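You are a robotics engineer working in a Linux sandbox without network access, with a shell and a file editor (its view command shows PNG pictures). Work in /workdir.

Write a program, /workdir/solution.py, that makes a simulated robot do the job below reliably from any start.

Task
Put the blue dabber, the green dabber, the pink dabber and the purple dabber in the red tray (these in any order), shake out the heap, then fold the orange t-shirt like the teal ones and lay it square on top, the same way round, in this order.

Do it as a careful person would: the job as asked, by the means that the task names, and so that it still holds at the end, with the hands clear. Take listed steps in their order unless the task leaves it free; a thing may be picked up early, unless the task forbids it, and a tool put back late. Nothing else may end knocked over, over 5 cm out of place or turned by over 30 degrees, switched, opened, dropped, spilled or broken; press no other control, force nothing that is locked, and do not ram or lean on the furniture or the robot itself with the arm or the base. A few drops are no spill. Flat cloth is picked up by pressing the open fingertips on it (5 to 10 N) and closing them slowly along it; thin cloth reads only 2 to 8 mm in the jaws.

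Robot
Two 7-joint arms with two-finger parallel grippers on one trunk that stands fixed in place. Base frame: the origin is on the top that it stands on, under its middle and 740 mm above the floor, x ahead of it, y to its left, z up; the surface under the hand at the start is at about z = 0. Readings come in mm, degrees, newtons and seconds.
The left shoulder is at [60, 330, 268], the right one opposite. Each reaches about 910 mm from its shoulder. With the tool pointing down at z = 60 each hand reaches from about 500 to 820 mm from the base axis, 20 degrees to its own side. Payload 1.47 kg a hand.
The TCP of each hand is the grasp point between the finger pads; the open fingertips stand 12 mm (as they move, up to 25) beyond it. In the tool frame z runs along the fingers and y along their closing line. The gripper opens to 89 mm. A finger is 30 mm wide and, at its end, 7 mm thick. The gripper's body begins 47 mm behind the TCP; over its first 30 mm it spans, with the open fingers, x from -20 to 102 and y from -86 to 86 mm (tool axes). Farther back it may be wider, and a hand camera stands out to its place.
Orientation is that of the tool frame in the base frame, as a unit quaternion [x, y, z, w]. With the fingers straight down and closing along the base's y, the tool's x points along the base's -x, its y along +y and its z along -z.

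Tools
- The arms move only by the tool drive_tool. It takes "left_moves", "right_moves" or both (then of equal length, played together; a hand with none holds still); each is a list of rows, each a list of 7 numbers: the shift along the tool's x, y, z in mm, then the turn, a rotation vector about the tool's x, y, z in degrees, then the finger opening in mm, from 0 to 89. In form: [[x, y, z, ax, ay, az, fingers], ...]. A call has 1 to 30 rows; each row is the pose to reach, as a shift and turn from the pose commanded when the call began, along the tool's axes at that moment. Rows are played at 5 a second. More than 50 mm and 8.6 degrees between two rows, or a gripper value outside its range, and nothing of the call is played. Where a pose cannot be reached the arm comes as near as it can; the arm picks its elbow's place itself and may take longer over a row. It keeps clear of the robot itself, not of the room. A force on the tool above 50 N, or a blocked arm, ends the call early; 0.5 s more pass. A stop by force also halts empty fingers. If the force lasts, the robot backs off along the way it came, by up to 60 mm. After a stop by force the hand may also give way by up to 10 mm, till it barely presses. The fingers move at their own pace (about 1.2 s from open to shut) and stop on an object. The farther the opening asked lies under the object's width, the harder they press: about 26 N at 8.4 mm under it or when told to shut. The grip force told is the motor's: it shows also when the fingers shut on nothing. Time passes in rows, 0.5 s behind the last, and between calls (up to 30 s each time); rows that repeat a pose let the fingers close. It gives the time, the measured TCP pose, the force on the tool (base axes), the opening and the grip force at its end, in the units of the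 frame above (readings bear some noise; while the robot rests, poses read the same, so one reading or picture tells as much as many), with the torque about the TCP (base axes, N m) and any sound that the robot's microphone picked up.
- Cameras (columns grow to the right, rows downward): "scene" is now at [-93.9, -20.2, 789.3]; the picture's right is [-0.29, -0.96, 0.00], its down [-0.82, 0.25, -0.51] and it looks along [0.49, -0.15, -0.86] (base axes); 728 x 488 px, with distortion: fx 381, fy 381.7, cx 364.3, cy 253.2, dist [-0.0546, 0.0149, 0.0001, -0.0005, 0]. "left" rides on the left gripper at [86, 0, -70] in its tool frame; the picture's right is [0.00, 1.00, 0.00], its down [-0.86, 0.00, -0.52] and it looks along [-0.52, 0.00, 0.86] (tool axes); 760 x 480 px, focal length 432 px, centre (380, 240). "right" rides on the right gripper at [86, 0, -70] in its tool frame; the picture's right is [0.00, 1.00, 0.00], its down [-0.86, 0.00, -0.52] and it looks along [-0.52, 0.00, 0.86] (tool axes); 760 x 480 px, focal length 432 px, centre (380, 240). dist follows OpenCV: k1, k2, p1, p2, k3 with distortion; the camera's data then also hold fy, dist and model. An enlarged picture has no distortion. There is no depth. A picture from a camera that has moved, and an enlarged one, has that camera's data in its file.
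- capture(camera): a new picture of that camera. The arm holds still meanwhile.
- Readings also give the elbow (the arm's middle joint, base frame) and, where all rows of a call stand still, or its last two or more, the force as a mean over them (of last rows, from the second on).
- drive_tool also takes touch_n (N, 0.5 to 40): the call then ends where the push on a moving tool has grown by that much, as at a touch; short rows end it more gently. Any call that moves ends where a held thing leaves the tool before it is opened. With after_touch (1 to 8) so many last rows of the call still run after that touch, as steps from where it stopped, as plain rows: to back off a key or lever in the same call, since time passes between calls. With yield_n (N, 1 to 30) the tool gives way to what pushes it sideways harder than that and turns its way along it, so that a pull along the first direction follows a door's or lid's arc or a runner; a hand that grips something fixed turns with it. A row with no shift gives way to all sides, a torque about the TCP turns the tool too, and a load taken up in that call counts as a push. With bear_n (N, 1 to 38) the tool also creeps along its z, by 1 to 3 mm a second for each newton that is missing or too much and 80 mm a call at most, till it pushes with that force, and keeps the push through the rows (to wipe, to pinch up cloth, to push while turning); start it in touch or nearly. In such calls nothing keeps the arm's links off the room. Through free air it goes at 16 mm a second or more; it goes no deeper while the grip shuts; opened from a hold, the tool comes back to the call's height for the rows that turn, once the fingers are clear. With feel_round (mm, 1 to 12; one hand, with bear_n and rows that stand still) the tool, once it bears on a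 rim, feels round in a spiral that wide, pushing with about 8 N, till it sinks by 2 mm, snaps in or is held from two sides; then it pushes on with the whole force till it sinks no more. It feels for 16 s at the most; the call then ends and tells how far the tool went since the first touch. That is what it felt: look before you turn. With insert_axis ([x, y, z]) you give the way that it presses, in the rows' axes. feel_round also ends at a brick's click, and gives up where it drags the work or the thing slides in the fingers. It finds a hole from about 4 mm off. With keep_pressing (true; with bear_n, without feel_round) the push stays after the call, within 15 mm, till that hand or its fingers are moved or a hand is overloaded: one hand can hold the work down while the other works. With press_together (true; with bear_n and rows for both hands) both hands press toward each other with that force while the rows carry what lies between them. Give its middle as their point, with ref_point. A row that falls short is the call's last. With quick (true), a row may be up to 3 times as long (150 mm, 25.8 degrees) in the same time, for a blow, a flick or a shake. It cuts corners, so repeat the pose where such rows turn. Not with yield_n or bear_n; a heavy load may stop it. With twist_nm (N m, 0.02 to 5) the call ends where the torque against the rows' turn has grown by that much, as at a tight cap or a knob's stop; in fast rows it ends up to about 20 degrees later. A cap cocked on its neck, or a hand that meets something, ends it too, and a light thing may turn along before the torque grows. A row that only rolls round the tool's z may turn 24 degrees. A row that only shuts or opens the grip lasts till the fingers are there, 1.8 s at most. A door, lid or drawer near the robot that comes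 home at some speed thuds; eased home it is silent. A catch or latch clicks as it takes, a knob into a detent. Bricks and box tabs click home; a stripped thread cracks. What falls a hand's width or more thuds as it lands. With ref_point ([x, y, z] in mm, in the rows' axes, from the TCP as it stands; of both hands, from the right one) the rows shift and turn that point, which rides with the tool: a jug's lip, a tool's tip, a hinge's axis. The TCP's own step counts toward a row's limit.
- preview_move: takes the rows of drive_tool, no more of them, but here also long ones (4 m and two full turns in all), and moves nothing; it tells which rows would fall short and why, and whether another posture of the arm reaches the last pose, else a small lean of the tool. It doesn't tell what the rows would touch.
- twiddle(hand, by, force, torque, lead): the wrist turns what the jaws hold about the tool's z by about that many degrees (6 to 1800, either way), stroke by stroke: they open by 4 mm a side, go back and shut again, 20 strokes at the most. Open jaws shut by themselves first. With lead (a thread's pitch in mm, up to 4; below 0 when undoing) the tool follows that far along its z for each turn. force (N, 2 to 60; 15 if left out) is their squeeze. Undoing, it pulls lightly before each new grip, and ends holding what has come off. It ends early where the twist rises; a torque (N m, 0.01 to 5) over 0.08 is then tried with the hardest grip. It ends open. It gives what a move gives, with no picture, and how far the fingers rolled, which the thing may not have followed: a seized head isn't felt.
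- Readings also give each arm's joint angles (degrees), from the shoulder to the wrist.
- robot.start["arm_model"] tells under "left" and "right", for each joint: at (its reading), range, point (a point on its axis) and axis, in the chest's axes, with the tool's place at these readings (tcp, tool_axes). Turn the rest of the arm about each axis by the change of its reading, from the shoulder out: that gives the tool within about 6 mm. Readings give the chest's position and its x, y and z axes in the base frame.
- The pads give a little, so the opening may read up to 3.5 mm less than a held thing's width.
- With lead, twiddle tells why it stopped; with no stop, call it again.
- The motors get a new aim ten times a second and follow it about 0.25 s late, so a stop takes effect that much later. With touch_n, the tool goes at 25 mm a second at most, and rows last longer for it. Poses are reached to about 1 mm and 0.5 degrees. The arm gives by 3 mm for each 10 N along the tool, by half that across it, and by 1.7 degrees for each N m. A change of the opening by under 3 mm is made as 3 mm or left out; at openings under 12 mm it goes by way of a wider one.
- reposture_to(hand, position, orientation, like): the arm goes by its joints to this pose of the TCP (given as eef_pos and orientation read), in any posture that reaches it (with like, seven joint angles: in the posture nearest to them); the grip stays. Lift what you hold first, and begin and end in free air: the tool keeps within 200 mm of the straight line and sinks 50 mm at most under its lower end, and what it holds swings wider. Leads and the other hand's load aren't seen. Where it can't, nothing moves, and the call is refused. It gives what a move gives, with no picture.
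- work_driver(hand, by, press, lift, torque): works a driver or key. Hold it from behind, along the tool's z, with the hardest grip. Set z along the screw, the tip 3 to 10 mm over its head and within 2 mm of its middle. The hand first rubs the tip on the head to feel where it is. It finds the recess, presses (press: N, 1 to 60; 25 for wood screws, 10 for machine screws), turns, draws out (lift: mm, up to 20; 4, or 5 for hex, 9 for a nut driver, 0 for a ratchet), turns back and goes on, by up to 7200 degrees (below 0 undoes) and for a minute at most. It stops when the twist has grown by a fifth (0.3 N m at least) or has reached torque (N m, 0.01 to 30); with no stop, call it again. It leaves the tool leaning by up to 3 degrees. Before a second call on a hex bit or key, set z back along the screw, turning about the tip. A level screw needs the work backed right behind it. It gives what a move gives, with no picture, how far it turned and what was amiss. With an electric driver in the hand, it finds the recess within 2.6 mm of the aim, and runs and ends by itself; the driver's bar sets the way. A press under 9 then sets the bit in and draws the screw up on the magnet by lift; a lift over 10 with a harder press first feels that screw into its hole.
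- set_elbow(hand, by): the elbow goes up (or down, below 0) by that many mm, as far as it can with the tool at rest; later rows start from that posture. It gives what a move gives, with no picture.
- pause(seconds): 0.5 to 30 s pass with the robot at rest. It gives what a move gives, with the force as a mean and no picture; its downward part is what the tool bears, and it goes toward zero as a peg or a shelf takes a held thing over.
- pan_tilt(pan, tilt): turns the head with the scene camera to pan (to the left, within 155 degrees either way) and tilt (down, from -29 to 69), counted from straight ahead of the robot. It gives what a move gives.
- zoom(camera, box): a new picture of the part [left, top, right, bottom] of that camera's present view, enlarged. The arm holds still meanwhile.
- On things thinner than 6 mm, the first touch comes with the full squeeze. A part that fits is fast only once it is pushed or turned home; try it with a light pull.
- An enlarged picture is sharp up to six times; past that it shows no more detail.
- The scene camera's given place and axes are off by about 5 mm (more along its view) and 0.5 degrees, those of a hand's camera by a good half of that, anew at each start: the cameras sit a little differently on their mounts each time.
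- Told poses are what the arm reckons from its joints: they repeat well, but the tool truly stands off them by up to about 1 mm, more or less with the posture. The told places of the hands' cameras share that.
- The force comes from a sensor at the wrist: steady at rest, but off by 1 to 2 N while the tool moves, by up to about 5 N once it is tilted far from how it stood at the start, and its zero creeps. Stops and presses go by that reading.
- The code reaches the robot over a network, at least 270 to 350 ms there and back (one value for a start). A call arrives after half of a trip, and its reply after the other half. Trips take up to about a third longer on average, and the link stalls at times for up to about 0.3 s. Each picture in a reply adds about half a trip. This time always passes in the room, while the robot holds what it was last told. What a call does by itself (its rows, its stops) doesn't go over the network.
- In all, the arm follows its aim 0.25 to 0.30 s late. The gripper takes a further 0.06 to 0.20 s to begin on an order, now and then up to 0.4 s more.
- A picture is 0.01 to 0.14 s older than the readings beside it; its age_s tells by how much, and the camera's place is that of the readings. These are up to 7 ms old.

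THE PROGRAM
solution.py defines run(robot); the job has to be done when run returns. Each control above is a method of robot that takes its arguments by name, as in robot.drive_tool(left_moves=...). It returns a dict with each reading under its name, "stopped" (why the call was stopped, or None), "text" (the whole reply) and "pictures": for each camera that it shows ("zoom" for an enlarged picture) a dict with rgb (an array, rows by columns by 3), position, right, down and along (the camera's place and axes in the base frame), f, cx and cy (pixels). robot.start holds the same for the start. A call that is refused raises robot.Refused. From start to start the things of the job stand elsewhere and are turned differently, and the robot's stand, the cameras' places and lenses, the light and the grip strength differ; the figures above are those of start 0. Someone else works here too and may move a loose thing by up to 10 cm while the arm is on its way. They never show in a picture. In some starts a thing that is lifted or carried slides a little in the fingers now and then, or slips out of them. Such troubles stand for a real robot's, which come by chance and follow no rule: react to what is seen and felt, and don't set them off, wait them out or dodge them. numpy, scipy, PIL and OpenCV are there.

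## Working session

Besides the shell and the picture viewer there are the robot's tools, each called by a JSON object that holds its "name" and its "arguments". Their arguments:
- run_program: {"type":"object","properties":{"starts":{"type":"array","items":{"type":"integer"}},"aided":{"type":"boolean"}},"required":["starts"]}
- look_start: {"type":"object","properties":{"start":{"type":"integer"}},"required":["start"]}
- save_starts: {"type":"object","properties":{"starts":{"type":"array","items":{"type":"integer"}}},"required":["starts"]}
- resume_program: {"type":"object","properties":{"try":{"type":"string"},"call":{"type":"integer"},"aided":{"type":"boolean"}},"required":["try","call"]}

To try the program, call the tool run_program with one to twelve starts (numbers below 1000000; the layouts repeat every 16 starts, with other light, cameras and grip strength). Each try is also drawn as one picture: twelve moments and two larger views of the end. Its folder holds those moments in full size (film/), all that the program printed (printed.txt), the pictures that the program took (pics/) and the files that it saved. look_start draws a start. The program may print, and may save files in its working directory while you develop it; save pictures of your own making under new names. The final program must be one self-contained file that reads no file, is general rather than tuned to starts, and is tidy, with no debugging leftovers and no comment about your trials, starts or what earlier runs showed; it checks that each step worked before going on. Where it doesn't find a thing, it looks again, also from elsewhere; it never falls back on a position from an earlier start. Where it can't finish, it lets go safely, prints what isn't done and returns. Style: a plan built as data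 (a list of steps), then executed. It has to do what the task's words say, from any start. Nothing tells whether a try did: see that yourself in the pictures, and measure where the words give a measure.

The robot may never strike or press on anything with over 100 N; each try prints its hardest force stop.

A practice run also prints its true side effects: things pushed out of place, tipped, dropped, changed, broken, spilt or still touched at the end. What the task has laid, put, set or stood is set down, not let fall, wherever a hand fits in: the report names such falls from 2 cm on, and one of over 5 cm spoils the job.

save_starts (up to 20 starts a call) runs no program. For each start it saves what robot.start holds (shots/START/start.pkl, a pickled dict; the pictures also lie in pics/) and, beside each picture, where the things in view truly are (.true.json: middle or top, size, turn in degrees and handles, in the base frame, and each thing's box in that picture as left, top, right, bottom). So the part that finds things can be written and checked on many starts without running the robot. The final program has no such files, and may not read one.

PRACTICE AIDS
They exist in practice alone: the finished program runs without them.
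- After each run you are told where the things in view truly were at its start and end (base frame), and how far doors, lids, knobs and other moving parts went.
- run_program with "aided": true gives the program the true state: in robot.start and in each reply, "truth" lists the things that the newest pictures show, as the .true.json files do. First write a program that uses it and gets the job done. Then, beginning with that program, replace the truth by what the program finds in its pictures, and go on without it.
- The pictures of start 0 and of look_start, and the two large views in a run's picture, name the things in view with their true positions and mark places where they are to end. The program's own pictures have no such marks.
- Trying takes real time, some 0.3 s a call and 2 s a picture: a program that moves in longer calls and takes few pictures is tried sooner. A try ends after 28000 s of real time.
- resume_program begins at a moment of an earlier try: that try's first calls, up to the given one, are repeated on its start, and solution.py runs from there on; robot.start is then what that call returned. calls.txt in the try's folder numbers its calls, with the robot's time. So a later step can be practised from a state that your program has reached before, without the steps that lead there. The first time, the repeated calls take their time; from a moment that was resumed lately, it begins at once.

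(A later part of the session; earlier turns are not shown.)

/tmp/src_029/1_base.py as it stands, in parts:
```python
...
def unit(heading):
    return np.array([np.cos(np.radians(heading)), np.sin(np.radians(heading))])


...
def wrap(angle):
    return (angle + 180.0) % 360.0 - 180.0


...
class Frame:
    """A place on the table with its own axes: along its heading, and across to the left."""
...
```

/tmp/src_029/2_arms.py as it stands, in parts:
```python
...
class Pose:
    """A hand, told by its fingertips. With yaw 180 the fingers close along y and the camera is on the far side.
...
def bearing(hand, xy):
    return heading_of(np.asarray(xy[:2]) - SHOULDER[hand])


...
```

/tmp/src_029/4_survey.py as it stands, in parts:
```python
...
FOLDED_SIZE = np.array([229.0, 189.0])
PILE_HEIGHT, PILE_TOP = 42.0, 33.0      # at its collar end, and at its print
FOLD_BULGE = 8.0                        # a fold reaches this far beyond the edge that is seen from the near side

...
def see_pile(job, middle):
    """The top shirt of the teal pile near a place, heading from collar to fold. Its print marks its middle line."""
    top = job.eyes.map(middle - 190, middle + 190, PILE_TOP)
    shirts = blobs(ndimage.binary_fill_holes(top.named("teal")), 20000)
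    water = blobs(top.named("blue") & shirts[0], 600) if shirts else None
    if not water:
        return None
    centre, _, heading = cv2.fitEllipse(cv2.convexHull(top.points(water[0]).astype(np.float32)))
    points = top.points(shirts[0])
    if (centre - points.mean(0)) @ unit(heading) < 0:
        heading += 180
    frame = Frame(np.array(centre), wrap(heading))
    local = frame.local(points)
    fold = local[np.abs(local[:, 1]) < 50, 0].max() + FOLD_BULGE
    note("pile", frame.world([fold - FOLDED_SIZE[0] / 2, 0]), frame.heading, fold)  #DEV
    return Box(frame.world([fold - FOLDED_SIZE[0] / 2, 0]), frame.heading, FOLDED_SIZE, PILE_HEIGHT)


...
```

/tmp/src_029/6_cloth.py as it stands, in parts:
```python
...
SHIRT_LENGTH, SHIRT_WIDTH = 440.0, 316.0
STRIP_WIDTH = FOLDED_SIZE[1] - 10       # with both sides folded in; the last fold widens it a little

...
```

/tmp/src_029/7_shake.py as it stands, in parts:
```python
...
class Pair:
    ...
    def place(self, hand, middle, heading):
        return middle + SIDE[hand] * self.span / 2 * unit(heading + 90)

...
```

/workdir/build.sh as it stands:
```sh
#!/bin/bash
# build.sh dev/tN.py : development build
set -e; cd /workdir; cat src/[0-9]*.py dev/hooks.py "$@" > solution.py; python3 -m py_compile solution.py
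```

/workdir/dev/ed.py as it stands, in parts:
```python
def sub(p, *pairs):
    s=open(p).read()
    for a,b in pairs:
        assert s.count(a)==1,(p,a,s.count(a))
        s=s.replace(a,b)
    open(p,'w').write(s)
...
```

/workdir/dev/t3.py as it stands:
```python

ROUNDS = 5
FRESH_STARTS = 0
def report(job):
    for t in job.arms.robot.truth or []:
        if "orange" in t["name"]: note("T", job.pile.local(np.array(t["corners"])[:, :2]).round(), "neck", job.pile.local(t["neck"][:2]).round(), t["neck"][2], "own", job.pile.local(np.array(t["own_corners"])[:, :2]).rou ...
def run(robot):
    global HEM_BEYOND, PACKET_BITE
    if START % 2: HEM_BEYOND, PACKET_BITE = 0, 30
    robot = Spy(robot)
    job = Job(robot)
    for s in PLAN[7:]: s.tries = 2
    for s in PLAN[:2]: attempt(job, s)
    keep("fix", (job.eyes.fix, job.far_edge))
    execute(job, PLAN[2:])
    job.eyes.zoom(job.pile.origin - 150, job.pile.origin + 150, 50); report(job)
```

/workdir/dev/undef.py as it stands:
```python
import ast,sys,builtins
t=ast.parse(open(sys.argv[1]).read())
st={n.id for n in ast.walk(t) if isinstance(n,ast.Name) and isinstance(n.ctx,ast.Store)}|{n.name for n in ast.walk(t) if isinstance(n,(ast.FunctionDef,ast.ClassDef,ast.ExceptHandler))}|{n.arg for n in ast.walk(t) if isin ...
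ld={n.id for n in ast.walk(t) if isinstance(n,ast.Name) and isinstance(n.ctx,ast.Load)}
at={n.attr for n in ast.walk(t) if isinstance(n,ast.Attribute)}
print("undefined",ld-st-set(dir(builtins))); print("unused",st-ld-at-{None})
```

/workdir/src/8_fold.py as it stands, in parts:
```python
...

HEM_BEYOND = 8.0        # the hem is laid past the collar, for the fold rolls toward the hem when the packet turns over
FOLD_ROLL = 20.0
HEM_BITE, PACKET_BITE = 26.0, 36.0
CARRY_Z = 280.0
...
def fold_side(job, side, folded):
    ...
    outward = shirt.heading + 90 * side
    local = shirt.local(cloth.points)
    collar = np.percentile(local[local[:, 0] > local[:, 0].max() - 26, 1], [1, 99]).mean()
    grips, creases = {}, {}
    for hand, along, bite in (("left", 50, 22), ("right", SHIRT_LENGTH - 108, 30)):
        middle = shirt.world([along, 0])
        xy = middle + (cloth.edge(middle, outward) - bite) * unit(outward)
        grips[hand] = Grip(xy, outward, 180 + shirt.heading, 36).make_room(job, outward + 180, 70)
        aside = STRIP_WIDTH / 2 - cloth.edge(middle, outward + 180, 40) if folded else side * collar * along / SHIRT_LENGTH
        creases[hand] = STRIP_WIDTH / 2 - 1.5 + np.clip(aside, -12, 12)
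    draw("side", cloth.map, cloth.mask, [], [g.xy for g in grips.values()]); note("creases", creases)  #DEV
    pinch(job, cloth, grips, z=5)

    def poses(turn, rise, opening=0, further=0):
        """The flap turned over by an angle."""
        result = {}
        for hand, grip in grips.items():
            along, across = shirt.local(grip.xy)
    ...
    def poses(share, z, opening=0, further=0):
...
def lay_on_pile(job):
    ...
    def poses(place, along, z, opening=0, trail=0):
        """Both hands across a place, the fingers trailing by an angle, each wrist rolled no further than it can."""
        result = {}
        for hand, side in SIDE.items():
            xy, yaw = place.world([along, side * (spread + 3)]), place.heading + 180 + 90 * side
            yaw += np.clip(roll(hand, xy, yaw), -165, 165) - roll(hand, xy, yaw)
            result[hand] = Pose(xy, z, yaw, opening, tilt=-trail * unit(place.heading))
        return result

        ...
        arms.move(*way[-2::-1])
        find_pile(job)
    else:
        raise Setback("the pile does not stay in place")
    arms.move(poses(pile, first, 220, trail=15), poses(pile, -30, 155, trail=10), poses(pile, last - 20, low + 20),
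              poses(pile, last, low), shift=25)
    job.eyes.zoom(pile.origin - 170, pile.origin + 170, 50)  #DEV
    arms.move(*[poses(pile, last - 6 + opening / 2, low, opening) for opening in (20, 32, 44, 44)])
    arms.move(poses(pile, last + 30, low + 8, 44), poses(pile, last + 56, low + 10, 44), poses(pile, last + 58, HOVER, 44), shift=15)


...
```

```bash
cd /workdir && python3 - <<'EOF'
exec(open('dev/ed.py').read())
sub('src/6_cloth.py',("STRIP_WIDTH = FOLDED_SIZE[1] - 10 ","STRIP_WIDTH = FOLDED_SIZE[1] - 17 "))
sub('src/8_fold.py',
("else side * collar * along / SHIRT_LENGTH\n","else side * collar * along / SHIRT_LENGTH - 7\n"),
("HEM_BEYOND = 8.0 ","HEM_BEYOND = 0.0 "),
("PACKET_BITE = 26.0, 36.0","PACKET_BITE = 26.0, 34.0"),
('''            result[hand] = Pose(xy, z, yaw, opening, tilt=-trail * unit(place.heading))''',
 '''            crossed = xy[1] * side < 0
            result[hand] = Pose(xy, z, yaw, opening, tilt=crossed * trail * unit(bearing(hand, xy) - 90 * side))'''),
("poses(pile, last + 30, low + 8, 44), poses(pile, last + 56, low + 10, 44)","poses(pile, last + 28, low + 12, 44), poses(pile, last + 52, low + 15, 44)"),
)
sub('src/4_survey.py',("    frame = Frame(np.array(centre), wrap(heading))\n","    frame = Frame(np.array(centre), wrap(heading - PRINT_SLANT))\n"),
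("FOLD_BULGE = 8.0 ","PRINT_SLANT = 1.3                       # of the blue oval's outline against the shirt's edges\nFOLD_BULGE = 8.0 "))
EOF
sed -i '/global HEM_BEYOND/d; /if START % 2/d' dev/t3.py; ./build.sh dev/t3.py && echo ok; cat src/7_shake.py
```

```text
ok


# --------------------------------------------------------------------------------------- shaking out

ROUNDS = 10
SHAKE_X = 330.0
HEM_BITE, HEM_INSET = 20.0, 22.0
HALF_SHIRT = np.array([(0, 158, 35), (130, 160, 25), (255, 200, 30), (318, 239, 40), (345, 205, 30), (400, 140, 25),
                       (SHIRT_LENGTH, 55, 25)])        # its outline from the hem up: along, across, room wanted
FLAT_SHIRT = np.vstack([HALF_SHIRT, HALF_SHIRT * [1, -1, 1]])


class Pair:
    """Both hands holding the shirt side by side; the left hand is to the left of the heading.

    With jaws 0 they close along the line between the hands, with 90 across it.
    """

    def __init__(self, arms, points, later, jaws):
        self.arms = arms
        self.middle = (points["left"] + points["right"]) / 2
        self.heading = wrap(heading_of(points["left"] - points["right"]) - 90)
        self.span = norm(points["left"] - points["right"])
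        self.turns = {}
        for hand in HANDS:
            stations = [(self.place(hand, middle, heading), heading + jaws)
                        for middle, heading in [(self.middle, self.heading), *later]]
            self.turns[hand] = jaws + easiest_half_turns(hand, stations)

    def place(self, hand, middle, heading):
        return middle + SIDE[hand] * self.span / 2 * unit(heading + 90)

    def strain(self, middle, heading):
        return max(abs(roll(hand, self.place(hand, middle, heading), heading + self.turns[hand])) for hand in HANDS)

    def at(self, middle, heading, z):
        return {hand: Pose(self.place(hand, middle, heading), z, heading + self.turns[hand]) for hand in HANDS}

    def swing(self, first, last):
        """Waypoints from one (middle, heading, z) to another along which the hands keep their distance."""
        count = 1 + int(abs(last[1] - first[1]) / 15)
        return [self.at(*(a + (b - a) * k / count for a, b in zip(first, last))) for k in range(1, count + 1)]

    def carry(self, *waypoints, **options):
        self.arms.move(*waypoints, **options)
        check_hold(self.arms)

    def stretch(self, middle, z, widest, force, slack):
        """Parts the hands till the cloth pulls, then eases off."""
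        self.arms.raise_elbows()
        self.span = widest
        self.carry(self.at(middle, 0, z), touch_n=force)
        self.span = norm((self.arms.tip("left") - self.arms.tip("right"))[:2]) - slack
        note("span", self.span + slack)  #DEV

    def shake(self, middle, z, rise):
        self.carry(*[self.at(middle, 0, z + rise * up) for up in (0, 1, 0, 1, 0, 0, 0)], shift=110)

    def release(self, heading, stroke):
        """Opens, and strokes the edge that was held out along the heading."""
        tips = {hand: self.arms.tip(hand) for hand in HANDS}

        def poses(further, rise):
            return {hand: self.arms.pose(hand, xy=tip[:2] + further * unit(heading), z=tip[2] + rise, opening=22)
                    for hand, tip in tips.items()}

        self.arms.move(*[poses(4, 0)] * 3)
        self.arms.move(poses(4 + stroke, 0), poses(8 + stroke, 60), shift=12)


class Hanging:
    """The shirt hanging from the height z: its outline as (drop, across), and which side it shows the robot."""

    def __init__(self, view, middle, z):
        drop, across = np.mgrid[0:z - 15:2, -300:301:2]
        source = view.pixels(np.stack([middle[0] + 0 * drop, middle[1] + across, z - drop], -1)).astype(np.float32)

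        def upright(mask):
            sheet = cv2.remap(mask.astype(np.uint8), source[..., 0], source[..., 1], cv2.INTER_NEAREST)
            return morph(sheet, cv2.MORPH_OPEN, 1)

        parts = blobs(morph(upright(view.orange() & ~view.black()), cv2.MORPH_CLOSE, 2), 2000)
        if not parts:
            raise Setback("the shirt does not hang from the hands")
        cloth = parts[0]
        within = (np.maximum.accumulate(cloth, 1) & np.maximum.accumulate(cloth[:, ::-1], 1)[:, ::-1]
                  & np.maximum.accumulate(cloth[::-1], 0)[::-1])
        printed = (upright(view.print_blue()) & (drop > 15) | upright(view.print_yellow()) & (drop > 70)) & within
        self.shows_front = np.count_nonzero(printed) > 70
        self.outline = cv2.convexHull(np.stack([drop[cloth], across[cloth]], -1).astype(np.float32))[:, 0]
        self.outline = cv2.approxPolyDP(self.outline, 12, True)[:, 0].astype(float)
        note("print", np.count_nonzero(printed), self.outline.tolist())  #DEV


def roomiest_place(job, shape, wish, headings):
    """A frame near the wished place in which a shape has the most room.

    shape lists (along, across, room wanted); headings gives a cost for each heading that may be used.
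    """
    shape = np.asarray(shape, float)
    origins = wish + np.array(list(product(range(-60, 61, 10), range(-120, 121, 5))), float)
    options = []
    for heading, cost in headings.items():
        points = origins[:, None] + Frame(np.zeros(2), heading).world(shape[:, :2])
        cramped = [(shape[:, 2] - clearance(job, points)) * shape[:, 2] / 30,
                   3 * (points[..., 0] - job.far_edge + 22), 2 * (85 - points[..., 0]),
                   *[2 * (185 - np.linalg.norm(points - SHOULDER[hand], axis=-1)) for hand in HANDS]]
        costs = cost + (np.maximum(cramped, 0) ** 2).sum((0, 2)) + (origins - wish) ** 2 @ [0.1, 0.03]
        options.append((costs.min(), Frame(origins[np.argmin(costs)], heading)))
    note("place", min(options, key=lambda option: option[0]))  #DEV
    return min(options, key=lambda option: option[0])[1]


def free_middle(job):
    """The middle of the lane between the things to the left and to the right."""
    lanes = np.stack(np.meshgrid(np.arange(200, job.far_edge - 50, 20), np.arange(-80, 81, 5.0)), -1)
    return np.array([SHAKE_X, lanes[np.argmax(clearance(job, lanes).min(1)), 0, 1]])


def lay_front_up(job, pair, hanging, middle, z, sideways):
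    """Draws the hanging shirt over the table while lowering it, so that it comes to lie on its back.

    Laid sideways, it can be taken up again with the hands changed over, which turns it round.
    """
    behind, mirror = (180, -1) if hanging.shows_front else (0, 1)
    half = min(hanging.outline[:, 0].max(), 300 if sideways else 380) / 2
    span = min(pair.span, 340)
    shape = [(along - half, side * span / 2, room) for side in (1, -1) for along, room in ((0, 55), (50, 45))]
    shape += [(min(drop - half, half), mirror * across, 35) for drop, across in hanging.outline if drop > 110]
    headings = {heading + turn + behind: cost + 4 * turn ** 2 + 3 * max(pair.strain(middle, heading + turn) - 125, 0) ** 2
                for heading, cost in (((90, 0), (-98, 2000)) if sideways else ((0, 0),)) for turn in range(-12, 13, 4)}
    place = roomiest_place(job, shape, middle, headings)
    heading = place.heading - behind

    def drawn(share, height):
        return pair.at(place.world([half * (1 - 2 * share), 0]), heading, height)

    top = max(2 * half - 5, 200)
    pair.carry(*pair.swing((middle, 0, z), (place.origin, heading, z)), within=40)
    job.arms.raise_elbows()
    way = [drawn(0, top + 80), drawn(0, top), drawn(0.3, 0.72 * top)]
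    pair.span = span
    pair.carry(*way, drawn(0.6, 0.44 * top), drawn(0.9, 68), drawn(1, 14))
    job.let_go_at = [job.arms.tip(hand)[:2] for hand in HANDS]
    return place.heading + 180


def far_corners(job, cloth):
    """The two corners that lie farthest apart, above all sideways, but not the two that were held last."""
    on_table = (clearance(job, cloth.points) > 25) & (cloth.points[:, 0] < job.far_edge - 15)
    raised = cloth.map.raised(cloth.points, PILE_HEIGHT + 10)
    free = np.vstack([cloth.points[on_table & (job.pile.distance(raised) > 45)], raised[job.pile.distance(raised) < -10]])
    if len(free) < 3000:
        raise Setback("the shirt lies on other things")
    corners = cv2.convexHull(free.astype(np.float32))[:, 0].astype(float)

    def merit(two):
        again = all(any(norm(corner - xy) < 80 for xy in job.let_go_at) for corner in two)
        return norm((two[0] - two[1]) * [0.7, 1]) * (0.5 if again else 1)

    return dict(zip(HANDS, sorted(max(combinations(corners, 2), key=merit), key=lambda corner: -corner[1])))


def spread_by_corners(job, cloth):
    """Lifts the shirt by two far corners, stretches and shakes it, and lays it down again."""
    corners = far_corners(job, cloth)
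    points = {hand: xy + 32 * unit(heading_of(cloth.middle - xy)) for hand, xy in corners.items()}
    draw("corners", cloth.map, cloth.mask, dots=points.values())  #DEV
    middle, z = free_middle(job), 445
    pair = Pair(job.arms, points, [(middle, 0), (middle, 90)], jaws=0)
    grips = {hand: Grip(xy, pair.heading + 90 * SIDE[hand], pair.heading + pair.turns[hand], 44) for hand, xy in points.items()}
    for hand, grip in grips.items():
        if job.pile.distance(corners[hand]) < 0:
            inside = job.pile.size / 2 - 25
            grip.xy, grip.floor = job.pile.world(np.clip(job.pile.local(grip.xy), -inside, inside)), PILE_HEIGHT
        else:
            grip.make_room(job, heading_of(cloth.middle - grip.xy), 60)
    pinch(job, cloth, grips, z=9, hover=HOVER + 30, thickness=1.5)
    pair.span = norm(grips["left"].xy - grips["right"].xy)
    lifted = ((grips["left"].xy + grips["right"].xy) / 2, pair.heading, 175)
    pair.carry(pair.at(*lifted), *pair.swing(lifted, (middle, 0, z)))
    pair.stretch(middle, z, 560, 3, 20)
    pair.shake(middle, z, 90)
    hanging = Hanging(job.eyes.scene(), middle, z)
    pair.release(lay_front_up(job, pair, hanging, middle, z, sideways=hanging.shows_front and pair.span < 435), 0)


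def find_hem(cloth):
    """The two ends of the straight edge that has a seam running just inside it, or None."""
    shade = np.log(cloth.map.rgb[..., 1] + 10.0)
    outline = cv2.approxPolyDP(cloth.outline.astype(np.float32), 3, True)[:, 0].astype(float)
    best, hem = 0.0, None
    for a, b in combinations(outline, 2):
        length = norm(b - a)
        if not 0.7 * SHIRT_WIDTH < length < 1.08 * SHIRT_WIDTH:
            continue
        if Frame(a, heading_of(b - a)).local(cloth.middle)[1] < 0:
            a, b = b, a
        cells = np.stack(np.meshgrid(np.arange(8, length - 8, 2), np.arange(-24, 60), indexing="ij"), -1)
        grid = Frame(a, heading_of(b - a)).world(cells)
        border = np.argmax(cloth.covers(grid), axis=1)
        level = (border > 0) & (border < 48) & (np.abs(np.gradient(ndimage.uniform_filter1d(border * 1.0, 5))) < 1)
        if level.mean() < 0.7:
            continue
        inward = np.minimum(border, 48)[:, None] + np.arange(32)
        strip = ndimage.uniform_filter(np.take_along_axis(cloth.map.sample(shade, grid), inward, 1), (7, 2))
        dip = (np.minimum(strip[:, :-8], strip[:, 8:]) - strip[:, 4:-4])[:, 4:20].max(1)
        seam = (dip > 0.05) & level
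        score = 2 * (np.count_nonzero(seam) - np.count_nonzero(~level)) + 0.2 * length
        if seam.mean() > 0.65 and score > best:
            best, hem = score, (a, b)
    return hem


def lay_by_hem(job, cloth, hem):
    """Lifts the shirt by the hem, shakes it, and lays it flat on its front if it hangs the right way round."""
    edge = Frame((hem[0] + hem[1]) / 2, heading_of(hem[1] - hem[0]) + 90)
    ends = []
    for side in (1, -1):
        across = side * (min(cloth.edge(edge.world([32, 0]), edge.heading + 90 * side, 4), 0.53 * SHIRT_WIDTH) - HEM_INSET)
        along = 40 + HEM_BITE - cloth.edge(edge.world([40, across]), edge.heading + 180, 6)
        ends.append(Grip(edge.world([along, across]), edge.heading + 180, 0).make_room(job, edge.heading - 90 * side, 70))
    heading = wrap(edge.heading + 180 * cloth.shows_print)
    heading += 180 * (abs(heading) > 112)
    grips = dict(zip(HANDS, sorted(ends, key=lambda grip: -grip.xy @ unit(heading + 90))))
    draw("hem", cloth.map, cloth.mask, dots=[grip.xy for grip in grips.values()])  #DEV

    place = roomiest_place(job, FLAT_SHIRT, [140, 0], {turn: 3 * turn ** 2 for turn in range(-15, 16, 3)})
    middle, z = free_middle(job), 525
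    near, far = place.world([HEM_BITE, 0]), place.world([SHIRT_LENGTH, 0])
    pair = Pair(job.arms, {hand: grip.xy for hand, grip in grips.items()}, [(middle, 0), (near, place.heading)], jaws=90)
    note("heading", pair.heading, pair.span)  #DEV
    for hand, grip in grips.items():
        grip.yaw = pair.heading + pair.turns[hand]
    pinch(job, cloth, grips, z=7)
    pair.span -= 8
    pair.carry(pair.at(pair.middle + 40 * unit(edge.heading), pair.heading, 125), pair.at(middle, pair.heading, z),
               *pair.swing((middle, pair.heading, z), (middle, 0, z)))
    pair.stretch(middle, z, SHIRT_WIDTH - 16, 2, 16)
    pair.shake(middle, z, 55)
    hanging = Hanging(job.eyes.scene(), middle, z)
    if hanging.shows_front:
        pair.carry(pair.at(far, place.heading, z - 20), pair.at(far, place.heading, 375), pair.at(near, place.heading, 11))
        pair.release(place.heading + 180, 40)
        job.heading = place.heading
    else:
        pair.release(lay_front_up(job, pair, hanging, middle, z, sideways=True), 25)


def flat_shirt(cloth, heading, folded=()):
    """The frame (middle of the hem, heading to the collar) of the shirt, if it lies flat on its front.

    folded names the sides (1 left, -1 right) that should be folded in. Gives None if it does not lie like that.
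    """
    reach = np.array([(STRIP_WIDTH if side in folded else SHIRT_WIDTH) / 2 for side in (1, -1)])
    if len(cloth.points) < 0.8 * SHIRT_LENGTH * reach.sum() or cloth.shows_print:
        return None
    frame, stations = Frame(cloth.middle, heading), np.arange(50, 400 if len(folded) == 2 else 240, 20)
    for _ in range(3):
        hem = [cloth.edge(frame.world([60, across]), frame.heading + 180) for across in reach * [0.65, -0.65]]
        frame = Frame(frame.world([60 - np.mean(hem), 0]), frame.heading)
        left, right = (ndimage.median_filter([cloth.edge(frame.world([along, 0]), frame.heading + turn, 2)
                                              for along in stations], 5) for turn in (90, -90))
        slope, offset = np.polyfit(stations, (left - reach[0] - right + reach[1]) / 2, 1)
        frame = Frame(frame.world([0, offset]), frame.heading + np.degrees(np.arctan(slope)))
    shoulders = [(across, drop) for across, drop in ((-105, 32), (-55, 6), (0, 14), (55, 6), (105, 32))
                 if -reach[1] < across < reach[0]]
    top = [100 + cloth.edge(frame.world([100, across]), frame.heading) - SHIRT_LENGTH + drop for across, drop in shoulders]
    beyond = [np.percentile(side * frame.local(cloth.points)[:, 1], 99.9) - STRIP_WIDTH / 2 for side in folded]
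    note("flat?", frame.origin, round(frame.heading, 1), "hem", round(hem[0] - hem[1]), "widths", (left + right)[::3], "top", np.array(top), "beyond", np.array(beyond))  #DEV
    is_flat = (np.abs(left + right - reach.sum()).max() < (20 if folded else 28) and abs(hem[0] - hem[1]) < 22
               and np.abs(top).max() < 24 and max(beyond, default=0) < 17 and abs(frame.heading) < 25)
    return frame if is_flat else None


def shake_out(job):
    """Shakes the shirt out, whatever its state, till it lies open and flat on its front."""
    for _ in range(ROUNDS):
        survey_things(job)
        cloth = see_shirt(job)
        if flat_shirt(cloth, job.heading):
            return
        if _ == ROUNDS - 1: draw("last", cloth.map, cloth.mask); break  #DEV
        hem = find_hem(cloth) if len(cloth.points) > 55000 else None
        if hem and clearance(job, hem).min() > -10:
            lay_by_hem(job, cloth, hem)
        else:
            spread_by_corners(job, cloth)
    raise Setback("the shirt does not come to lie flat")
```

```bash
cd /workdir && sed -i 's/HEM_BITE/STRIP_BITE/g' src/8_fold.py && cat >> dev/undef.py <<'EOF'
import collections,glob
t=ast.parse("".join(open(f).read() for f in sorted(glob.glob('/workdir/src/[0-9]*.py'))))
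c=collections.Counter([n.name for n in t.body if hasattr(n,'name')]+[m.id for n in t.body if isinstance(n,ast.Assign) for g in n.targets for m in ast.walk(g) if isinstance(m,ast.Name)])
print("twice",[k for k,v in c.items() if v>1])
EOF
./build.sh dev/t3.py && python3 dev/undef.py solution.py
```

```text
undefined set()
unused {'__getattr__', 'START', 'run'}
twice []
```

{"name": "run_program", "arguments": {"starts": [160000,271841,314162,400003,512004,600005,712006,800007,900008,990009,45610,7885]}}

```text
start 160000: the program ran to its end; ended at 351 s after 195 calls; force stops 0; side effects: none; picture: runs/033_start160000/film.png
truly, at the start (base frame, mm): dabber middle [461.0, -480.0, 31.0], turned -93.0 degrees; red tray top [264.0, -322.0, 4.0], turned 93.0 degrees; dabber middle [465.0, -400.0, 31.0], turned -93.0 degrees; dabber middle [389.0, -476.0, 31.0], turned -93.0 degrees; dabber middle [393.0, -396.0, 31.0], turned -93.0 degrees; orange t-shirt middle [305.0, -37.0, 33.0], its own corners (two of the hem, then the upper outer ends) [[231.0, -35.0, 2.0], [295.0, -30.0, 2.0], [346.0, -134.0, 1.0], [248.0, 41.0, 1.0]], the middle of its top edge [394.0, -54.0, 2.0], 20% lying open; white palette middle [427.0, -438.0, 5.0], turned 87.0 degrees; red tray middle [264.0, -322.0, 15.0], turned 93.0 degrees; grey shirt tray middle [98.0, -604.0, 43.0], turned 88.0 degrees; folded teal t-shirt middle [365.0, 316.0, 31.0], turned 118.0 degrees; folded teal t-shirt middle [359.0, 311.0, 10.0], turned 116.0 degrees
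truly, at the end (base frame, mm): dabber middle [233.0, -285.0, 31.0], turned -58.0 degrees; red tray top [264.0, -322.0, 4.0], turned 93.0 degrees; dabber middle [239.0, -360.0, 31.0], turned -93.0 degrees; dabber middle [292.0, -283.0, 31.0], turned -57.0 degrees; dabber middle [297.0, -357.0, 31.0], turned -89.0 degrees; orange t-shirt middle [371.0, 321.0, 54.0], its own corners (two of the hem, then the upper outer ends) [[306.0, 227.0, 48.0], [259.0, 315.0, 50.0], [356.0, 259.0, 63.0], [341.0, 340.0, 61.0]], the middle of its top edge [264.0, 269.0, 43.0], 29% lying open; folded teal t-shirt middle [365.0, 316.0, 31.0], turned 118.0 degrees; white palette middle [427.0, -438.0, 5.0], turned 87.0 degrees; folded teal t-shirt middle [359.0, 311.0, 10.0], turned 116.0 degrees; red tray middle [264.0, -322.0, 15.0], turned 93.0 degrees
Done.

start 271841: the program ran to its end; ended at 289 s after 163 calls; force stops 0; side effects: none; picture: runs/033_start271841/film.png
truly, at the start (base frame, mm): dabber middle [399.0, -312.0, 31.0], turned 99.0 degrees; red tray top [269.0, -328.0, 4.0], turned 93.0 degrees; dabber middle [412.0, -391.0, 31.0], turned 99.0 degrees; dabber middle [470.0, -301.0, 31.0], turned 99.0 degrees; dabber middle [483.0, -380.0, 31.0], turned 99.0 degrees; orange t-shirt middle [295.0, -3.0, 33.0], its own corners (two of the hem, then the upper outer ends) [[369.0, -5.0, 2.0], [305.0, -10.0, 2.0], [254.0, 94.0, 1.0], [352.0, -81.0, 1.0]], the middle of its top edge [206.0, 14.0, 2.0], 20% lying open; white palette middle [441.0, -346.0, 5.0], turned -81.0 degrees; red tray middle [269.0, -328.0, 15.0], turned 93.0 degrees
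truly, at the end (base frame, mm): dabber middle [235.0, -298.0, 31.0], turned 108.0 degrees; red tray top [269.0, -328.0, 4.0], turned 93.0 degrees; dabber middle [240.0, -370.0, 31.0], turned 97.0 degrees; dabber middle [296.0, -293.0, 31.0], turned 104.0 degrees; dabber middle [301.0, -366.0, 31.0], turned 98.0 degrees; orange t-shirt middle [325.0, -14.0, 9.0], its own corners (two of the hem, then the upper outer ends) [[120.0, 13.0, 22.0], [106.0, 25.0, 19.0], [426.0, -64.0, 7.0], [427.0, -6.0, 25.0]], the middle of its top edge [525.0, -30.0, 2.0], 47% lying open; folded teal t-shirt middle [332.0, 339.0, 31.0], turned 80.0 degrees; white palette middle [441.0, -346.0, 5.0], turned -81.0 degrees; folded teal t-shirt middle [322.0, 342.0, 10.0], turned 78.0 degrees; red tray middle [269.0, -328.0, 15.0], turned 93.0 degrees
fold the shirt in half: the shirt does not lie straight and flat
Not done: fold the shirt in half; lay it on the teal pile; see that it lies square on the pile; see that the dabbers are still in the tray

start 314162: the program ran to its end; ended at 377 s after 195 calls; force stops 0; side effects: none; picture: runs/033_start314162/film.png
truly, at the start (base frame, mm): dabber middle [411.0, -395.0, 31.0], turned 112.0 degrees; red tray top [241.0, -291.0, 4.0], turned 114.0 degrees; dabber middle [441.0, -470.0, 31.0], turned 112.0 degrees; dabber middle [478.0, -369.0, 31.0], turned 112.0 degrees; dabber middle [507.0, -443.0, 31.0], turned 112.0 degrees; orange t-shirt middle [305.0, 13.0, 33.0], its own corners (two of the hem, then the upper outer ends) [[231.0, 15.0, 2.0], [295.0, 20.0, 2.0], [346.0, -84.0, 1.0], [248.0, 91.0, 1.0]], the middle of its top edge [394.0, -4.0, 2.0], 20% lying open; white palette middle [459.0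, -419.0, 5.0], turned -68.0 degrees; grey shirt tray middle [136.0, -561.0, 43.0], turned 89.0 degrees; red tray middle [241.0, -291.0, 15.0], turned 114.0 degrees
truly, at the end (base frame, mm): dabber middle [198.0, -270.0, 31.0], turned 147.0 degrees; red tray top [241.0, -291.0, 4.0], turned 114.0 degrees; dabber middle [226.0, -336.0, 31.0], turned 131.0 degrees; dabber middle [253.0, -247.0, 31.0], turned 141.0 degrees; dabber middle [282.0, -312.0, 31.0], turned 131.0 degrees; orange t-shirt middle [392.0, 362.0, 55.0], its own corners (two of the hem, then the upper outer ends) [[285.0, 366.0, 43.0], [335.0, 446.0, 45.0], [357.0, 336.0, 65.0], [387.0, 416.0, 57.0]], the middle of its top edge [291.0, 428.0, 43.0], 28% lying open; folded teal t-shirt middle [381.0, 364.0, 31.0], turned 62.0 degrees; folded teal t-shirt middle [372.0, 360.0, 10.0], turned 60.0 degrees; white palette middle [459.0, -419.0, 5.0], turned -68.0 degrees; red tray middle [241.0, -291.0, 15.0], turned 114.0 degrees; grey shirt tray middle [136.0, -561.0, 43.0], turned 89.0 degrees
Done.

start 400003: the program ran to its end; ended at 356 s after 195 calls; force stops 0; side effects: none; picture: runs/033_start400003/film.png
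truly, at the start (base frame, mm): dabber middle [572.0, -489.0, 31.0], turned -117.0 degrees; red tray top [303.0, -338.0, 4.0], turned 107.0 degrees; dabber middle [608.0, -417.0, 31.0], turned -117.0 degrees; dabber middle [508.0, -457.0, 31.0], turned -117.0 degrees; dabber middle [544.0, -385.0, 31.0], turned -117.0 degrees; orange t-shirt middle [405.0, -37.0, 33.0], its own corners (two of the hem, then the upper outer ends) [[331.0, -35.0, 2.0], [395.0, -30.0, 2.0], [446.0, -134.0, 1.0], [348.0, 41.0, 1.0]], the middle of its top edge [494.0, -54.0, 2.0], 20% lying open; white palette middle [558.0, -437.0, 5.0], turned 63.0 degrees; red tray middle [303.0, -338.0, 15.0], turned 107.0 degrees; grey shirt tray middle [220.0, -600.0, 43.0], turned 88.0 degrees
truly, at the end (base frame, mm): dabber middle [265.0, -316.0, 31.0], turned -95.0 degrees; red tray top [303.0, -338.0, 4.0], turned 107.0 degrees; dabber middle [286.0, -385.0, 31.0], turned -121.0 degrees; dabber middle [324.0, -297.0, 31.0], turned -93.0 degrees; dabber middle [344.0, -367.0, 31.0], turned -117.0 degrees; orange t-shirt middle [485.0, 347.0, 54.0], its own corners (two of the hem, then the upper outer ends) [[391.0, 338.0, 53.0], [425.0, 458.0, 49.0], [428.0, 320.0, 59.0], [468.0, 392.0, 53.0]], the middle of its top edge [370.0, 378.0, 43.0], 29% lying open; folded teal t-shirt middle [475.0, 351.0, 31.0], turned 69.0 degrees; folded teal t-shirt middle [466.0, 348.0, 10.0], turned 66.0 degrees; red tray middle [303.0, -338.0, 15.0], turned 107.0 degrees; white palette middle [558.0, -437.0, 5.0], turned 63.0 degrees; grey shirt tray middle [220.0, -600.0, 43.0], turned 88.0 degrees
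Done.

start 512004: the program ran to its end; ended at 378 s after 197 calls; force stops 0; side effects: none; picture: runs/033_start512004/film.png
truly, at the start (base frame, mm): dabber middle [547.0, -382.0, 31.0], turned -95.0 degrees; red tray top [313.0, -269.0, 4.0], turned 80.0 degrees; dabber middle [554.0, -302.0, 31.0], turned -95.0 degrees; dabber middle [475.0, -375.0, 31.0], turned -95.0 degrees; dabber middle [483.0, -295.0, 31.0], turned -95.0 degrees; orange t-shirt middle [345.0, -3.0, 33.0], its own corners (two of the hem, then the upper outer ends) [[419.0, -5.0, 2.0], [355.0, -10.0, 2.0], [304.0, 94.0, 1.0], [402.0, -81.0, 1.0]], the middle of its top edge [256.0, 14.0, 2.0], 20% lying open; white palette middle [515.0, -339.0, 5.0], turned 85.0 degrees; red tray middle [313.0, -269.0, 15.0], turned 80.0 degrees; grey shirt tray middle [118.0, -557.0, 43.0], turned 87.0 degrees
truly, at the end (base frame, mm): dabber middle [279.0, -295.0, 31.0], turned -80.0 degrees; red tray top [313.0, -269.0, 4.0], turned 80.0 degrees; dabber middle [292.0, -223.0, 31.0], turned -74.0 degrees; dabber middle [338.0, -307.0, 31.0], turned -85.0 degrees; dabber middle [352.0, -235.0, 31.0], turned -82.0 degrees; orange t-shirt middle [374.0, 353.0, 55.0], its own corners (two of the hem, then the upper outer ends) [[261.0, 349.0, 45.0], [318.0, 456.0, 49.0], [330.0, 344.0, 59.0], [360.0, 378.0, 62.0]], the middle of its top edge [271.0, 402.0, 43.0], 30% lying open; folded teal t-shirt middle [369.0, 358.0, 31.0], turned 62.0 degrees; folded teal t-shirt middle [361.0, 354.0, 10.0], turned 59.0 degrees; white palette middle [515.0, -339.0, 5.0], turned 85.0 degrees; red tray middle [313.0, -269.0, 15.0], turned 80.0 degrees
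Done.

start 600005: the program ran to its end; ended at 383 s after 206 calls; force stops 0; side effects: none; picture: runs/033_start600005/film.png
truly, at the start (base frame, mm): dabber middle [403.0, -346.0, 31.0], turned 157.0 degrees; red tray top [249.0, -317.0, 4.0], turned 88.0 degrees; dabber middle [477.0, -377.0, 31.0], turned 157.0 degrees; dabber middle [431.0, -279.0, 31.0], turned 157.0 degrees; dabber middle [505.0, -310.0, 31.0], turned 157.0 degrees; orange t-shirt middle [295.0, -53.0, 33.0], its own corners (two of the hem, then the upper outer ends) [[369.0, -55.0, 2.0], [305.0, -60.0, 2.0], [254.0, 44.0, 1.0], [352.0, -131.0, 1.0]], the middle of its top edge [206.0, -36.0, 2.0], 20% lying open; white palette middle [454.0, -328.0, 5.0], turned -23.0 degrees; red tray middle [249.0, -317.0, 15.0], turned 88.0 degrees; folded teal t-shirt middle [349.0, 259.0, 31.0], turned 102.0 degrees
truly, at the end (base frame, mm): dabber middle [215.0, -354.0, 31.0], turned 152.0 degrees; red tray top [249.0, -317.0, 4.0], turned 88.0 degrees; dabber middle [219.0, -281.0, 31.0], turned -179.0 degrees; dabber middle [275.0, -356.0, 31.0], turned 143.0 degrees; dabber middle [278.0, -283.0, 31.0], turned 167.0 degrees; orange t-shirt middle [364.0, 263.0, 55.0], its own corners (two of the hem, then the upper outer ends) [[277.0, 195.0, 48.0], [255.0, 291.0, 50.0], [332.0, 308.0, 52.0], [314.0, 253.0, 50.0]], the middle of its top edge [248.0, 255.0, 43.0], 28% lying open; folded teal t-shirt middle [349.0, 259.0, 31.0], turned 102.0 degrees; white palette middle [454.0, -328.0, 5.0], turned -23.0 degrees; folded teal t-shirt middle [338.0, 247.0, 10.0], turned 100.0 degrees; red tray middle [249.0, -317.0, 15.0], turned 88.0 degrees
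Done.

start 712006: the program ran to its end; ended at 363 s after 196 calls; force stops 0; side effects: none; picture: runs/033_start712006/film.png
truly, at the start (base frame, mm): dabber middle [543.0, -245.0, 31.0], turned 59.0 degrees; red tray top [314.0, -367.0, 4.0], turned 97.0 degrees; dabber middle [503.0, -314.0, 31.0], turned 59.0 degrees; dabber middle [605.0, -282.0, 31.0], turned 59.0 degrees; dabber middle [564.0, -351.0, 31.0], turned 59.0 degrees; orange t-shirt middle [395.0, -53.0, 33.0], its own corners (two of the hem, then the upper outer ends) [[469.0, -55.0, 2.0], [405.0, -60.0, 2.0], [354.0, 44.0, 1.0], [452.0, -131.0, 1.0]], the middle of its top edge [306.0, -36.0, 2.0], 20% lying open; red tray middle [314.0, -367.0, 15.0], turned 97.0 degrees; grey shirt tray middle [206.0, -610.0, 43.0], turned 89.0 degrees; white palette middle [554.0, -298.0, 5.0], turned -121.0 degrees
truly, at the end (base frame, mm): dabber middle [280.0, -338.0, 31.0], turned 49.0 degrees; red tray top [314.0, -367.0, 4.0], turned 97.0 degrees; dabber middle [288.0, -407.0, 31.0], turned 39.0 degrees; dabber middle [339.0, -326.0, 31.0], turned 55.0 degrees; dabber middle [346.0, -403.0, 31.0], turned 47.0 degrees; orange t-shirt middle [450.0, 338.0, 53.0], its own corners (two of the hem, then the upper outer ends) [[394.0, 225.0, 47.0], [313.0, 373.0, 49.0], [416.0, 304.0, 70.0], [391.0, 358.0, 51.0]], the middle of its top edge [353.0, 283.0, 43.0], 30% lying open; folded teal t-shirt middle [449.0, 339.0, 31.0], turned 116.0 degrees; folded teal t-shirt middle [441.0, 334.0, 10.0], turned 113.0 degrees; red tray middle [314.0, -367.0, 15.0], turned 97.0 degrees; white palette middle [554.0, -298.0, 5.0], turned -121.0 degrees; grey shirt tray middle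 [206.0, -610.0, 43.0], turned 89.0 degrees
see that it lies square on the pile: the shirt is not folded neatly
Not done: see that it lies square on the pile; see that the dabbers are still in the tray

start 800007: the program ran to its end; ended at 262 s after 145 calls; force stops 0; side effects: none; picture: runs/033_start800007/film.png
truly, at the start (base frame, mm): dabber middle [543.0, -319.0, 31.0], turned -74.0 degrees; red tray top [259.0, -260.0, 4.0], turned 62.0 degrees; dabber middle [521.0, -242.0, 31.0], turned -74.0 degrees; dabber middle [474.0, -339.0, 31.0], turned -74.0 degrees; dabber middle [452.0, -262.0, 31.0], turned -74.0 degrees; orange t-shirt middle [355.0, 13.0, 33.0], its own corners (two of the hem, then the upper outer ends) [[281.0, 15.0, 2.0], [345.0, 20.0, 2.0], [396.0, -84.0, 1.0], [298.0, 91.0, 1.0]], the middle of its top edge [444.0, -4.0, 2.0], 20% lying open; white palette middle [497.0, -290.0, 5.0], turned 106.0 degrees; red tray middle [259.0, -260.0, 15.0], turned 62.0 degrees; folded teal t-shirt middle [381.0, 295.0, 31.0], turned 89.0 degrees; grey shirt tray middle [127.0, -553.0, 43.0], turned 89.0 degrees; folded teal t-shirt middle [371.0, 294.0, 10.0], turned 86.0 degrees
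truly, at the end (base frame, mm): dabber middle [217.0, -275.0, 31.0], turned -55.0 degrees; red tray top [259.0, -260.0, 4.0], turned 62.0 degrees; dabber middle [270.0, -303.0, 31.0], turned -78.0 degrees; dabber middle [250.0, -210.0, 31.0], turned -41.0 degrees; dabber middle [303.0, -239.0, 31.0], turned -63.0 degrees; orange t-shirt middle [341.0, -67.0, 7.0], its own corners (two of the hem, then the upper outer ends) [[98.0, -148.0, 16.0], [136.0, 33.0, 15.0], [443.0, -105.0, 15.0], [400.0, -281.0, 12.0]], the middle of its top edge [546.0, -80.0, 2.0], 71% lying open; folded teal t-shirt middle [381.0, 295.0, 31.0], turned 89.0 degrees; folded teal t-shirt middle [371.0, 294.0, 10.0], turned 86.0 degrees; white palette middle [497.0, -290.0, 5.0], turned 106.0 degrees; red tray middle [259.0, -260.0, 15.0], turned 62.0 degrees; grey shirt tray middle [127.0, -553.0, 43.0], turned 89.0 degrees
fold in the right side: there is no room for the fingers
fold in the right side: there is no room for the fingers
Not done: fold in the right side; fold the shirt in half; lay it on the teal pile; see that it lies square on the pile; see that the dabbers are still in the tray

start 900008: the program ran to its end; ended at 533 s after 293 calls; force stops 0; side effects: none; picture: runs/033_start900008/film.png
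truly, at the start (base frame, mm): dabber middle [543.0, -341.0, 31.0], turned -80.0 degrees; red tray top [240.0, -292.0, 4.0], turned 118.0 degrees; dabber middle [529.0, -263.0, 31.0], turned -80.0 degrees; dabber middle [472.0, -354.0, 31.0], turned -80.0 degrees; dabber middle [458.0, -275.0, 31.0], turned -80.0 degrees; orange t-shirt middle [345.0, -3.0, 33.0], its own corners (two of the hem, then the upper outer ends) [[419.0, -5.0, 2.0], [355.0, -10.0, 2.0], [304.0, 94.0, 1.0], [402.0, -81.0, 1.0]], the middle of its top edge [256.0, 14.0, 2.0], 20% lying open; red tray middle [240.0, -292.0, 15.0], turned 118.0 degrees; white palette middle [500.0, -308.0, 5.0], turned 100.0 degrees; grey shirt tray middle [160.0, -560.0, 43.0], turned 92.0 degrees
truly, at the end (base frame, mm): dabber middle [201.0, -272.0, 31.0], turned -55.0 degrees; red tray top [241.0, -292.0, 4.0], turned 118.0 degrees; dabber middle [234.0, -338.0, 31.0], turned -90.0 degrees; dabber middle [253.0, -243.0, 31.0], turned -52.0 degrees; dabber middle [286.0, -310.0, 31.0], turned -83.0 degrees; orange t-shirt middle [348.0, -47.0, 4.0], its own corners (two of the hem, then the upper outer ends) [[90.0, -154.0, 2.0], [164.0, 156.0, 5.0], [480.0, 92.0, 1.0], [437.0, -243.0, 28.0]], the middle of its top edge [545.0, -91.0, 2.0], 94% lying open; folded teal t-shirt middle [436.0, 324.0, 31.0], turned 74.0 degrees; folded teal t-shirt middle [426.0, 323.0, 10.0], turned 72.0 degrees; white palette middle [500.0, -308.0, 5.0], turned 100.0 degrees; red tray middle [241.0, -292.0, 15.0], turned 118.0 degrees; grey shirt tray middle [160.0, -560.0, 43.0], turned 92.0 degrees
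shake out the heap and lay the shirt flat: the shirt does not come to lie flat
shake out the heap and lay the shirt flat: the shirt does not come to lie flat
Not done: shake out the heap and lay the shirt flat; fold in the left side; fold in the right side; fold the shirt in half; lay it on the teal pile; see that it lies square on the pile; see that the dabbers are still in the tray

start 990009: the program ran to its end; ended at 368 s after 195 calls; force stops 0; side effects: none; picture: runs/033_start990009/film.png
truly, at the start (base frame, mm): dabber middle [550.0, -425.0, 31.0], turned -91.0 degrees; red tray top [312.0, -340.0, 4.0], turned 85.0 degrees; dabber middle [551.0, -345.0, 31.0], turned -91.0 degrees; dabber middle [478.0, -424.0, 31.0], turned -91.0 degrees; dabber middle [479.0, -344.0, 31.0], turned -91.0 degrees; orange t-shirt middle [355.0, -37.0, 33.0], its own corners (two of the hem, then the upper outer ends) [[281.0, -35.0, 2.0], [345.0, -30.0, 2.0], [396.0, -134.0, 1.0], [298.0, 41.0, 1.0]], the middle of its top edge [444.0, -54.0, 2.0], 20% lying open; red tray middle [312.0, -340.0, 15.0], turned 85.0 degrees; white palette middle [515.0, -384.0, 5.0], turned 89.0 degrees; grey shirt tray middle [135.0, -608.0, 43.0], turned 88.0 degrees
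truly, at the end (base frame, mm): dabber middle [279.0, -366.0, 31.0], turned -87.0 degrees; red tray top [312.0, -340.0, 4.0], turned 85.0 degrees; dabber middle [283.0, -296.0, 31.0], turned -81.0 degrees; dabber middle [338.0, -372.0, 31.0], turned -87.0 degrees; dabber middle [344.0, -299.0, 31.0], turned -83.0 degrees; orange t-shirt middle [416.0, 300.0, 55.0], its own corners (two of the hem, then the upper outer ends) [[294.0, 273.0, 44.0], [339.0, 378.0, 48.0], [366.0, 289.0, 57.0], [407.0, 363.0, 53.0]], the middle of its top edge [305.0, 332.0, 43.0], 28% lying open; folded teal t-shirt middle [402.0, 303.0, 31.0], turned 69.0 degrees; folded teal t-shirt middle [393.0, 300.0, 10.0], turned 66.0 degrees; white palette middle [515.0, -384.0, 5.0], turned 89.0 degrees; red tray middle [312.0, -340.0, 15.0], turned 85.0 degrees
Done.

start 45610: the program ran to its end; ended at 393 s after 208 calls; force stops 0; side effects: none; picture: runs/033_start45610/film.png
truly, at the start (base frame, mm): dabber middle [517.0, -429.0, 31.0], turned -93.0 degrees; red tray top [241.0, -314.0, 4.0], turned 89.0 degrees; dabber middle [521.0, -349.0, 31.0], turned -93.0 degrees; dabber middle [445.0, -425.0, 31.0], turned -93.0 degrees; dabber middle [449.0, -345.0, 31.0], turned -93.0 degrees; orange t-shirt middle [355.0, -37.0, 33.0], its own corners (two of the hem, then the upper outer ends) [[281.0, -35.0, 2.0], [345.0, -30.0, 2.0], [396.0, -134.0, 1.0], [298.0, 41.0, 1.0]], the middle of its top edge [444.0, -54.0, 2.0], 20% lying open; white palette middle [483.0, -387.0, 5.0], turned 87.0 degrees; red tray middle [241.0, -314.0, 15.0], turned 89.0 degrees; grey shirt tray middle [121.0, -603.0, 43.0], turned 90.0 degrees
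truly, at the end (base frame, mm): dabber middle [210.0, -356.0, 31.0], turned -89.0 degrees; red tray top [241.0, -314.0, 4.0], turned 89.0 degrees; dabber middle [211.0, -279.0, 31.0], turned -72.0 degrees; dabber middle [271.0, -351.0, 31.0], turned -85.0 degrees; dabber middle [272.0, -280.0, 31.0], turned -77.0 degrees; orange t-shirt middle [423.0, 333.0, 54.0], its own corners (two of the hem, then the upper outer ends) [[332.0, 278.0, 52.0], [317.0, 360.0, 47.0], [397.0, 300.0, 51.0], [379.0, 369.0, 53.0]], the middle of its top edge [308.0, 315.0, 43.0], 27% lying open; folded teal t-shirt middle [407.0, 333.0, 31.0], turned 97.0 degrees; folded teal t-shirt middle [395.0, 323.0, 10.0], turned 95.0 degrees; white palette middle [483.0, -387.0, 5.0], turned 87.0 degrees; red tray middle [241.0, -314.0, 15.0], turned 89.0 degrees
Done.

start 7885: the program ran to its end; ended at 360 s after 195 calls; force stops 0; side effects: none; picture: runs/033_start7885/film.png
truly, at the start (base frame, mm): dabber middle [470.0, -263.0, 31.0], turned 94.0 degrees; red tray top [253.0, -316.0, 4.0], turned 107.0 degrees; dabber middle [475.0, -343.0, 31.0], turned 94.0 degrees; dabber middle [542.0, -259.0, 31.0], turned 94.0 degrees; dabber middle [547.0, -338.0, 31.0], turned 94.0 degrees; orange t-shirt middle [355.0, 13.0, 33.0], its own corners (two of the hem, then the upper outer ends) [[281.0, 15.0, 2.0], [345.0, 20.0, 2.0], [396.0, -84.0, 1.0], [298.0, 91.0, 1.0]], the middle of its top edge [444.0, -4.0, 2.0], 20% lying open; white palette middle [508.0, -301.0, 5.0], turned -86.0 degrees; red tray middle [253.0, -316.0, 15.0], turned 107.0 degrees; grey shirt tray middle [158.0, -559.0, 43.0], turned 89.0 degrees; folded teal t-shirt middle [466.0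, 313.0, 31.0], turned 91.0 degrees; folded teal t-shirt middle [456.0, 308.0, 10.0], turned 89.0 degrees
truly, at the end (base frame, mm): dabber middle [216.0, -288.0, 31.0], turned 99.0 degrees; red tray top [253.0, -316.0, 4.0], turned 107.0 degrees; dabber middle [237.0, -359.0, 31.0], turned 86.0 degrees; dabber middle [274.0, -272.0, 31.0], turned 101.0 degrees; dabber middle [295.0, -340.0, 31.0], turned 92.0 degrees; orange t-shirt middle [472.0, 314.0, 55.0], its own corners (two of the hem, then the upper outer ends) [[383.0, 277.0, 49.0], [371.0, 381.0, 47.0], [450.0, 258.0, 69.0], [420.0, 357.0, 53.0]], the middle of its top edge [353.0, 321.0, 43.0], 28% lying open; folded teal t-shirt middle [466.0, 313.0, 31.0], turned 91.0 degrees; folded teal t-shirt middle [456.0, 308.0, 10.0], turned 89.0 degrees; white palette middle [508.0, -301.0, 5.0], turned -86.0 degrees; red tray middle [253.0, -316.0, 15.0], turned 107.0 degrees; grey shirt tray middle [158.0, -559.0, 43.0], turned 89.0 degrees
Done.
```

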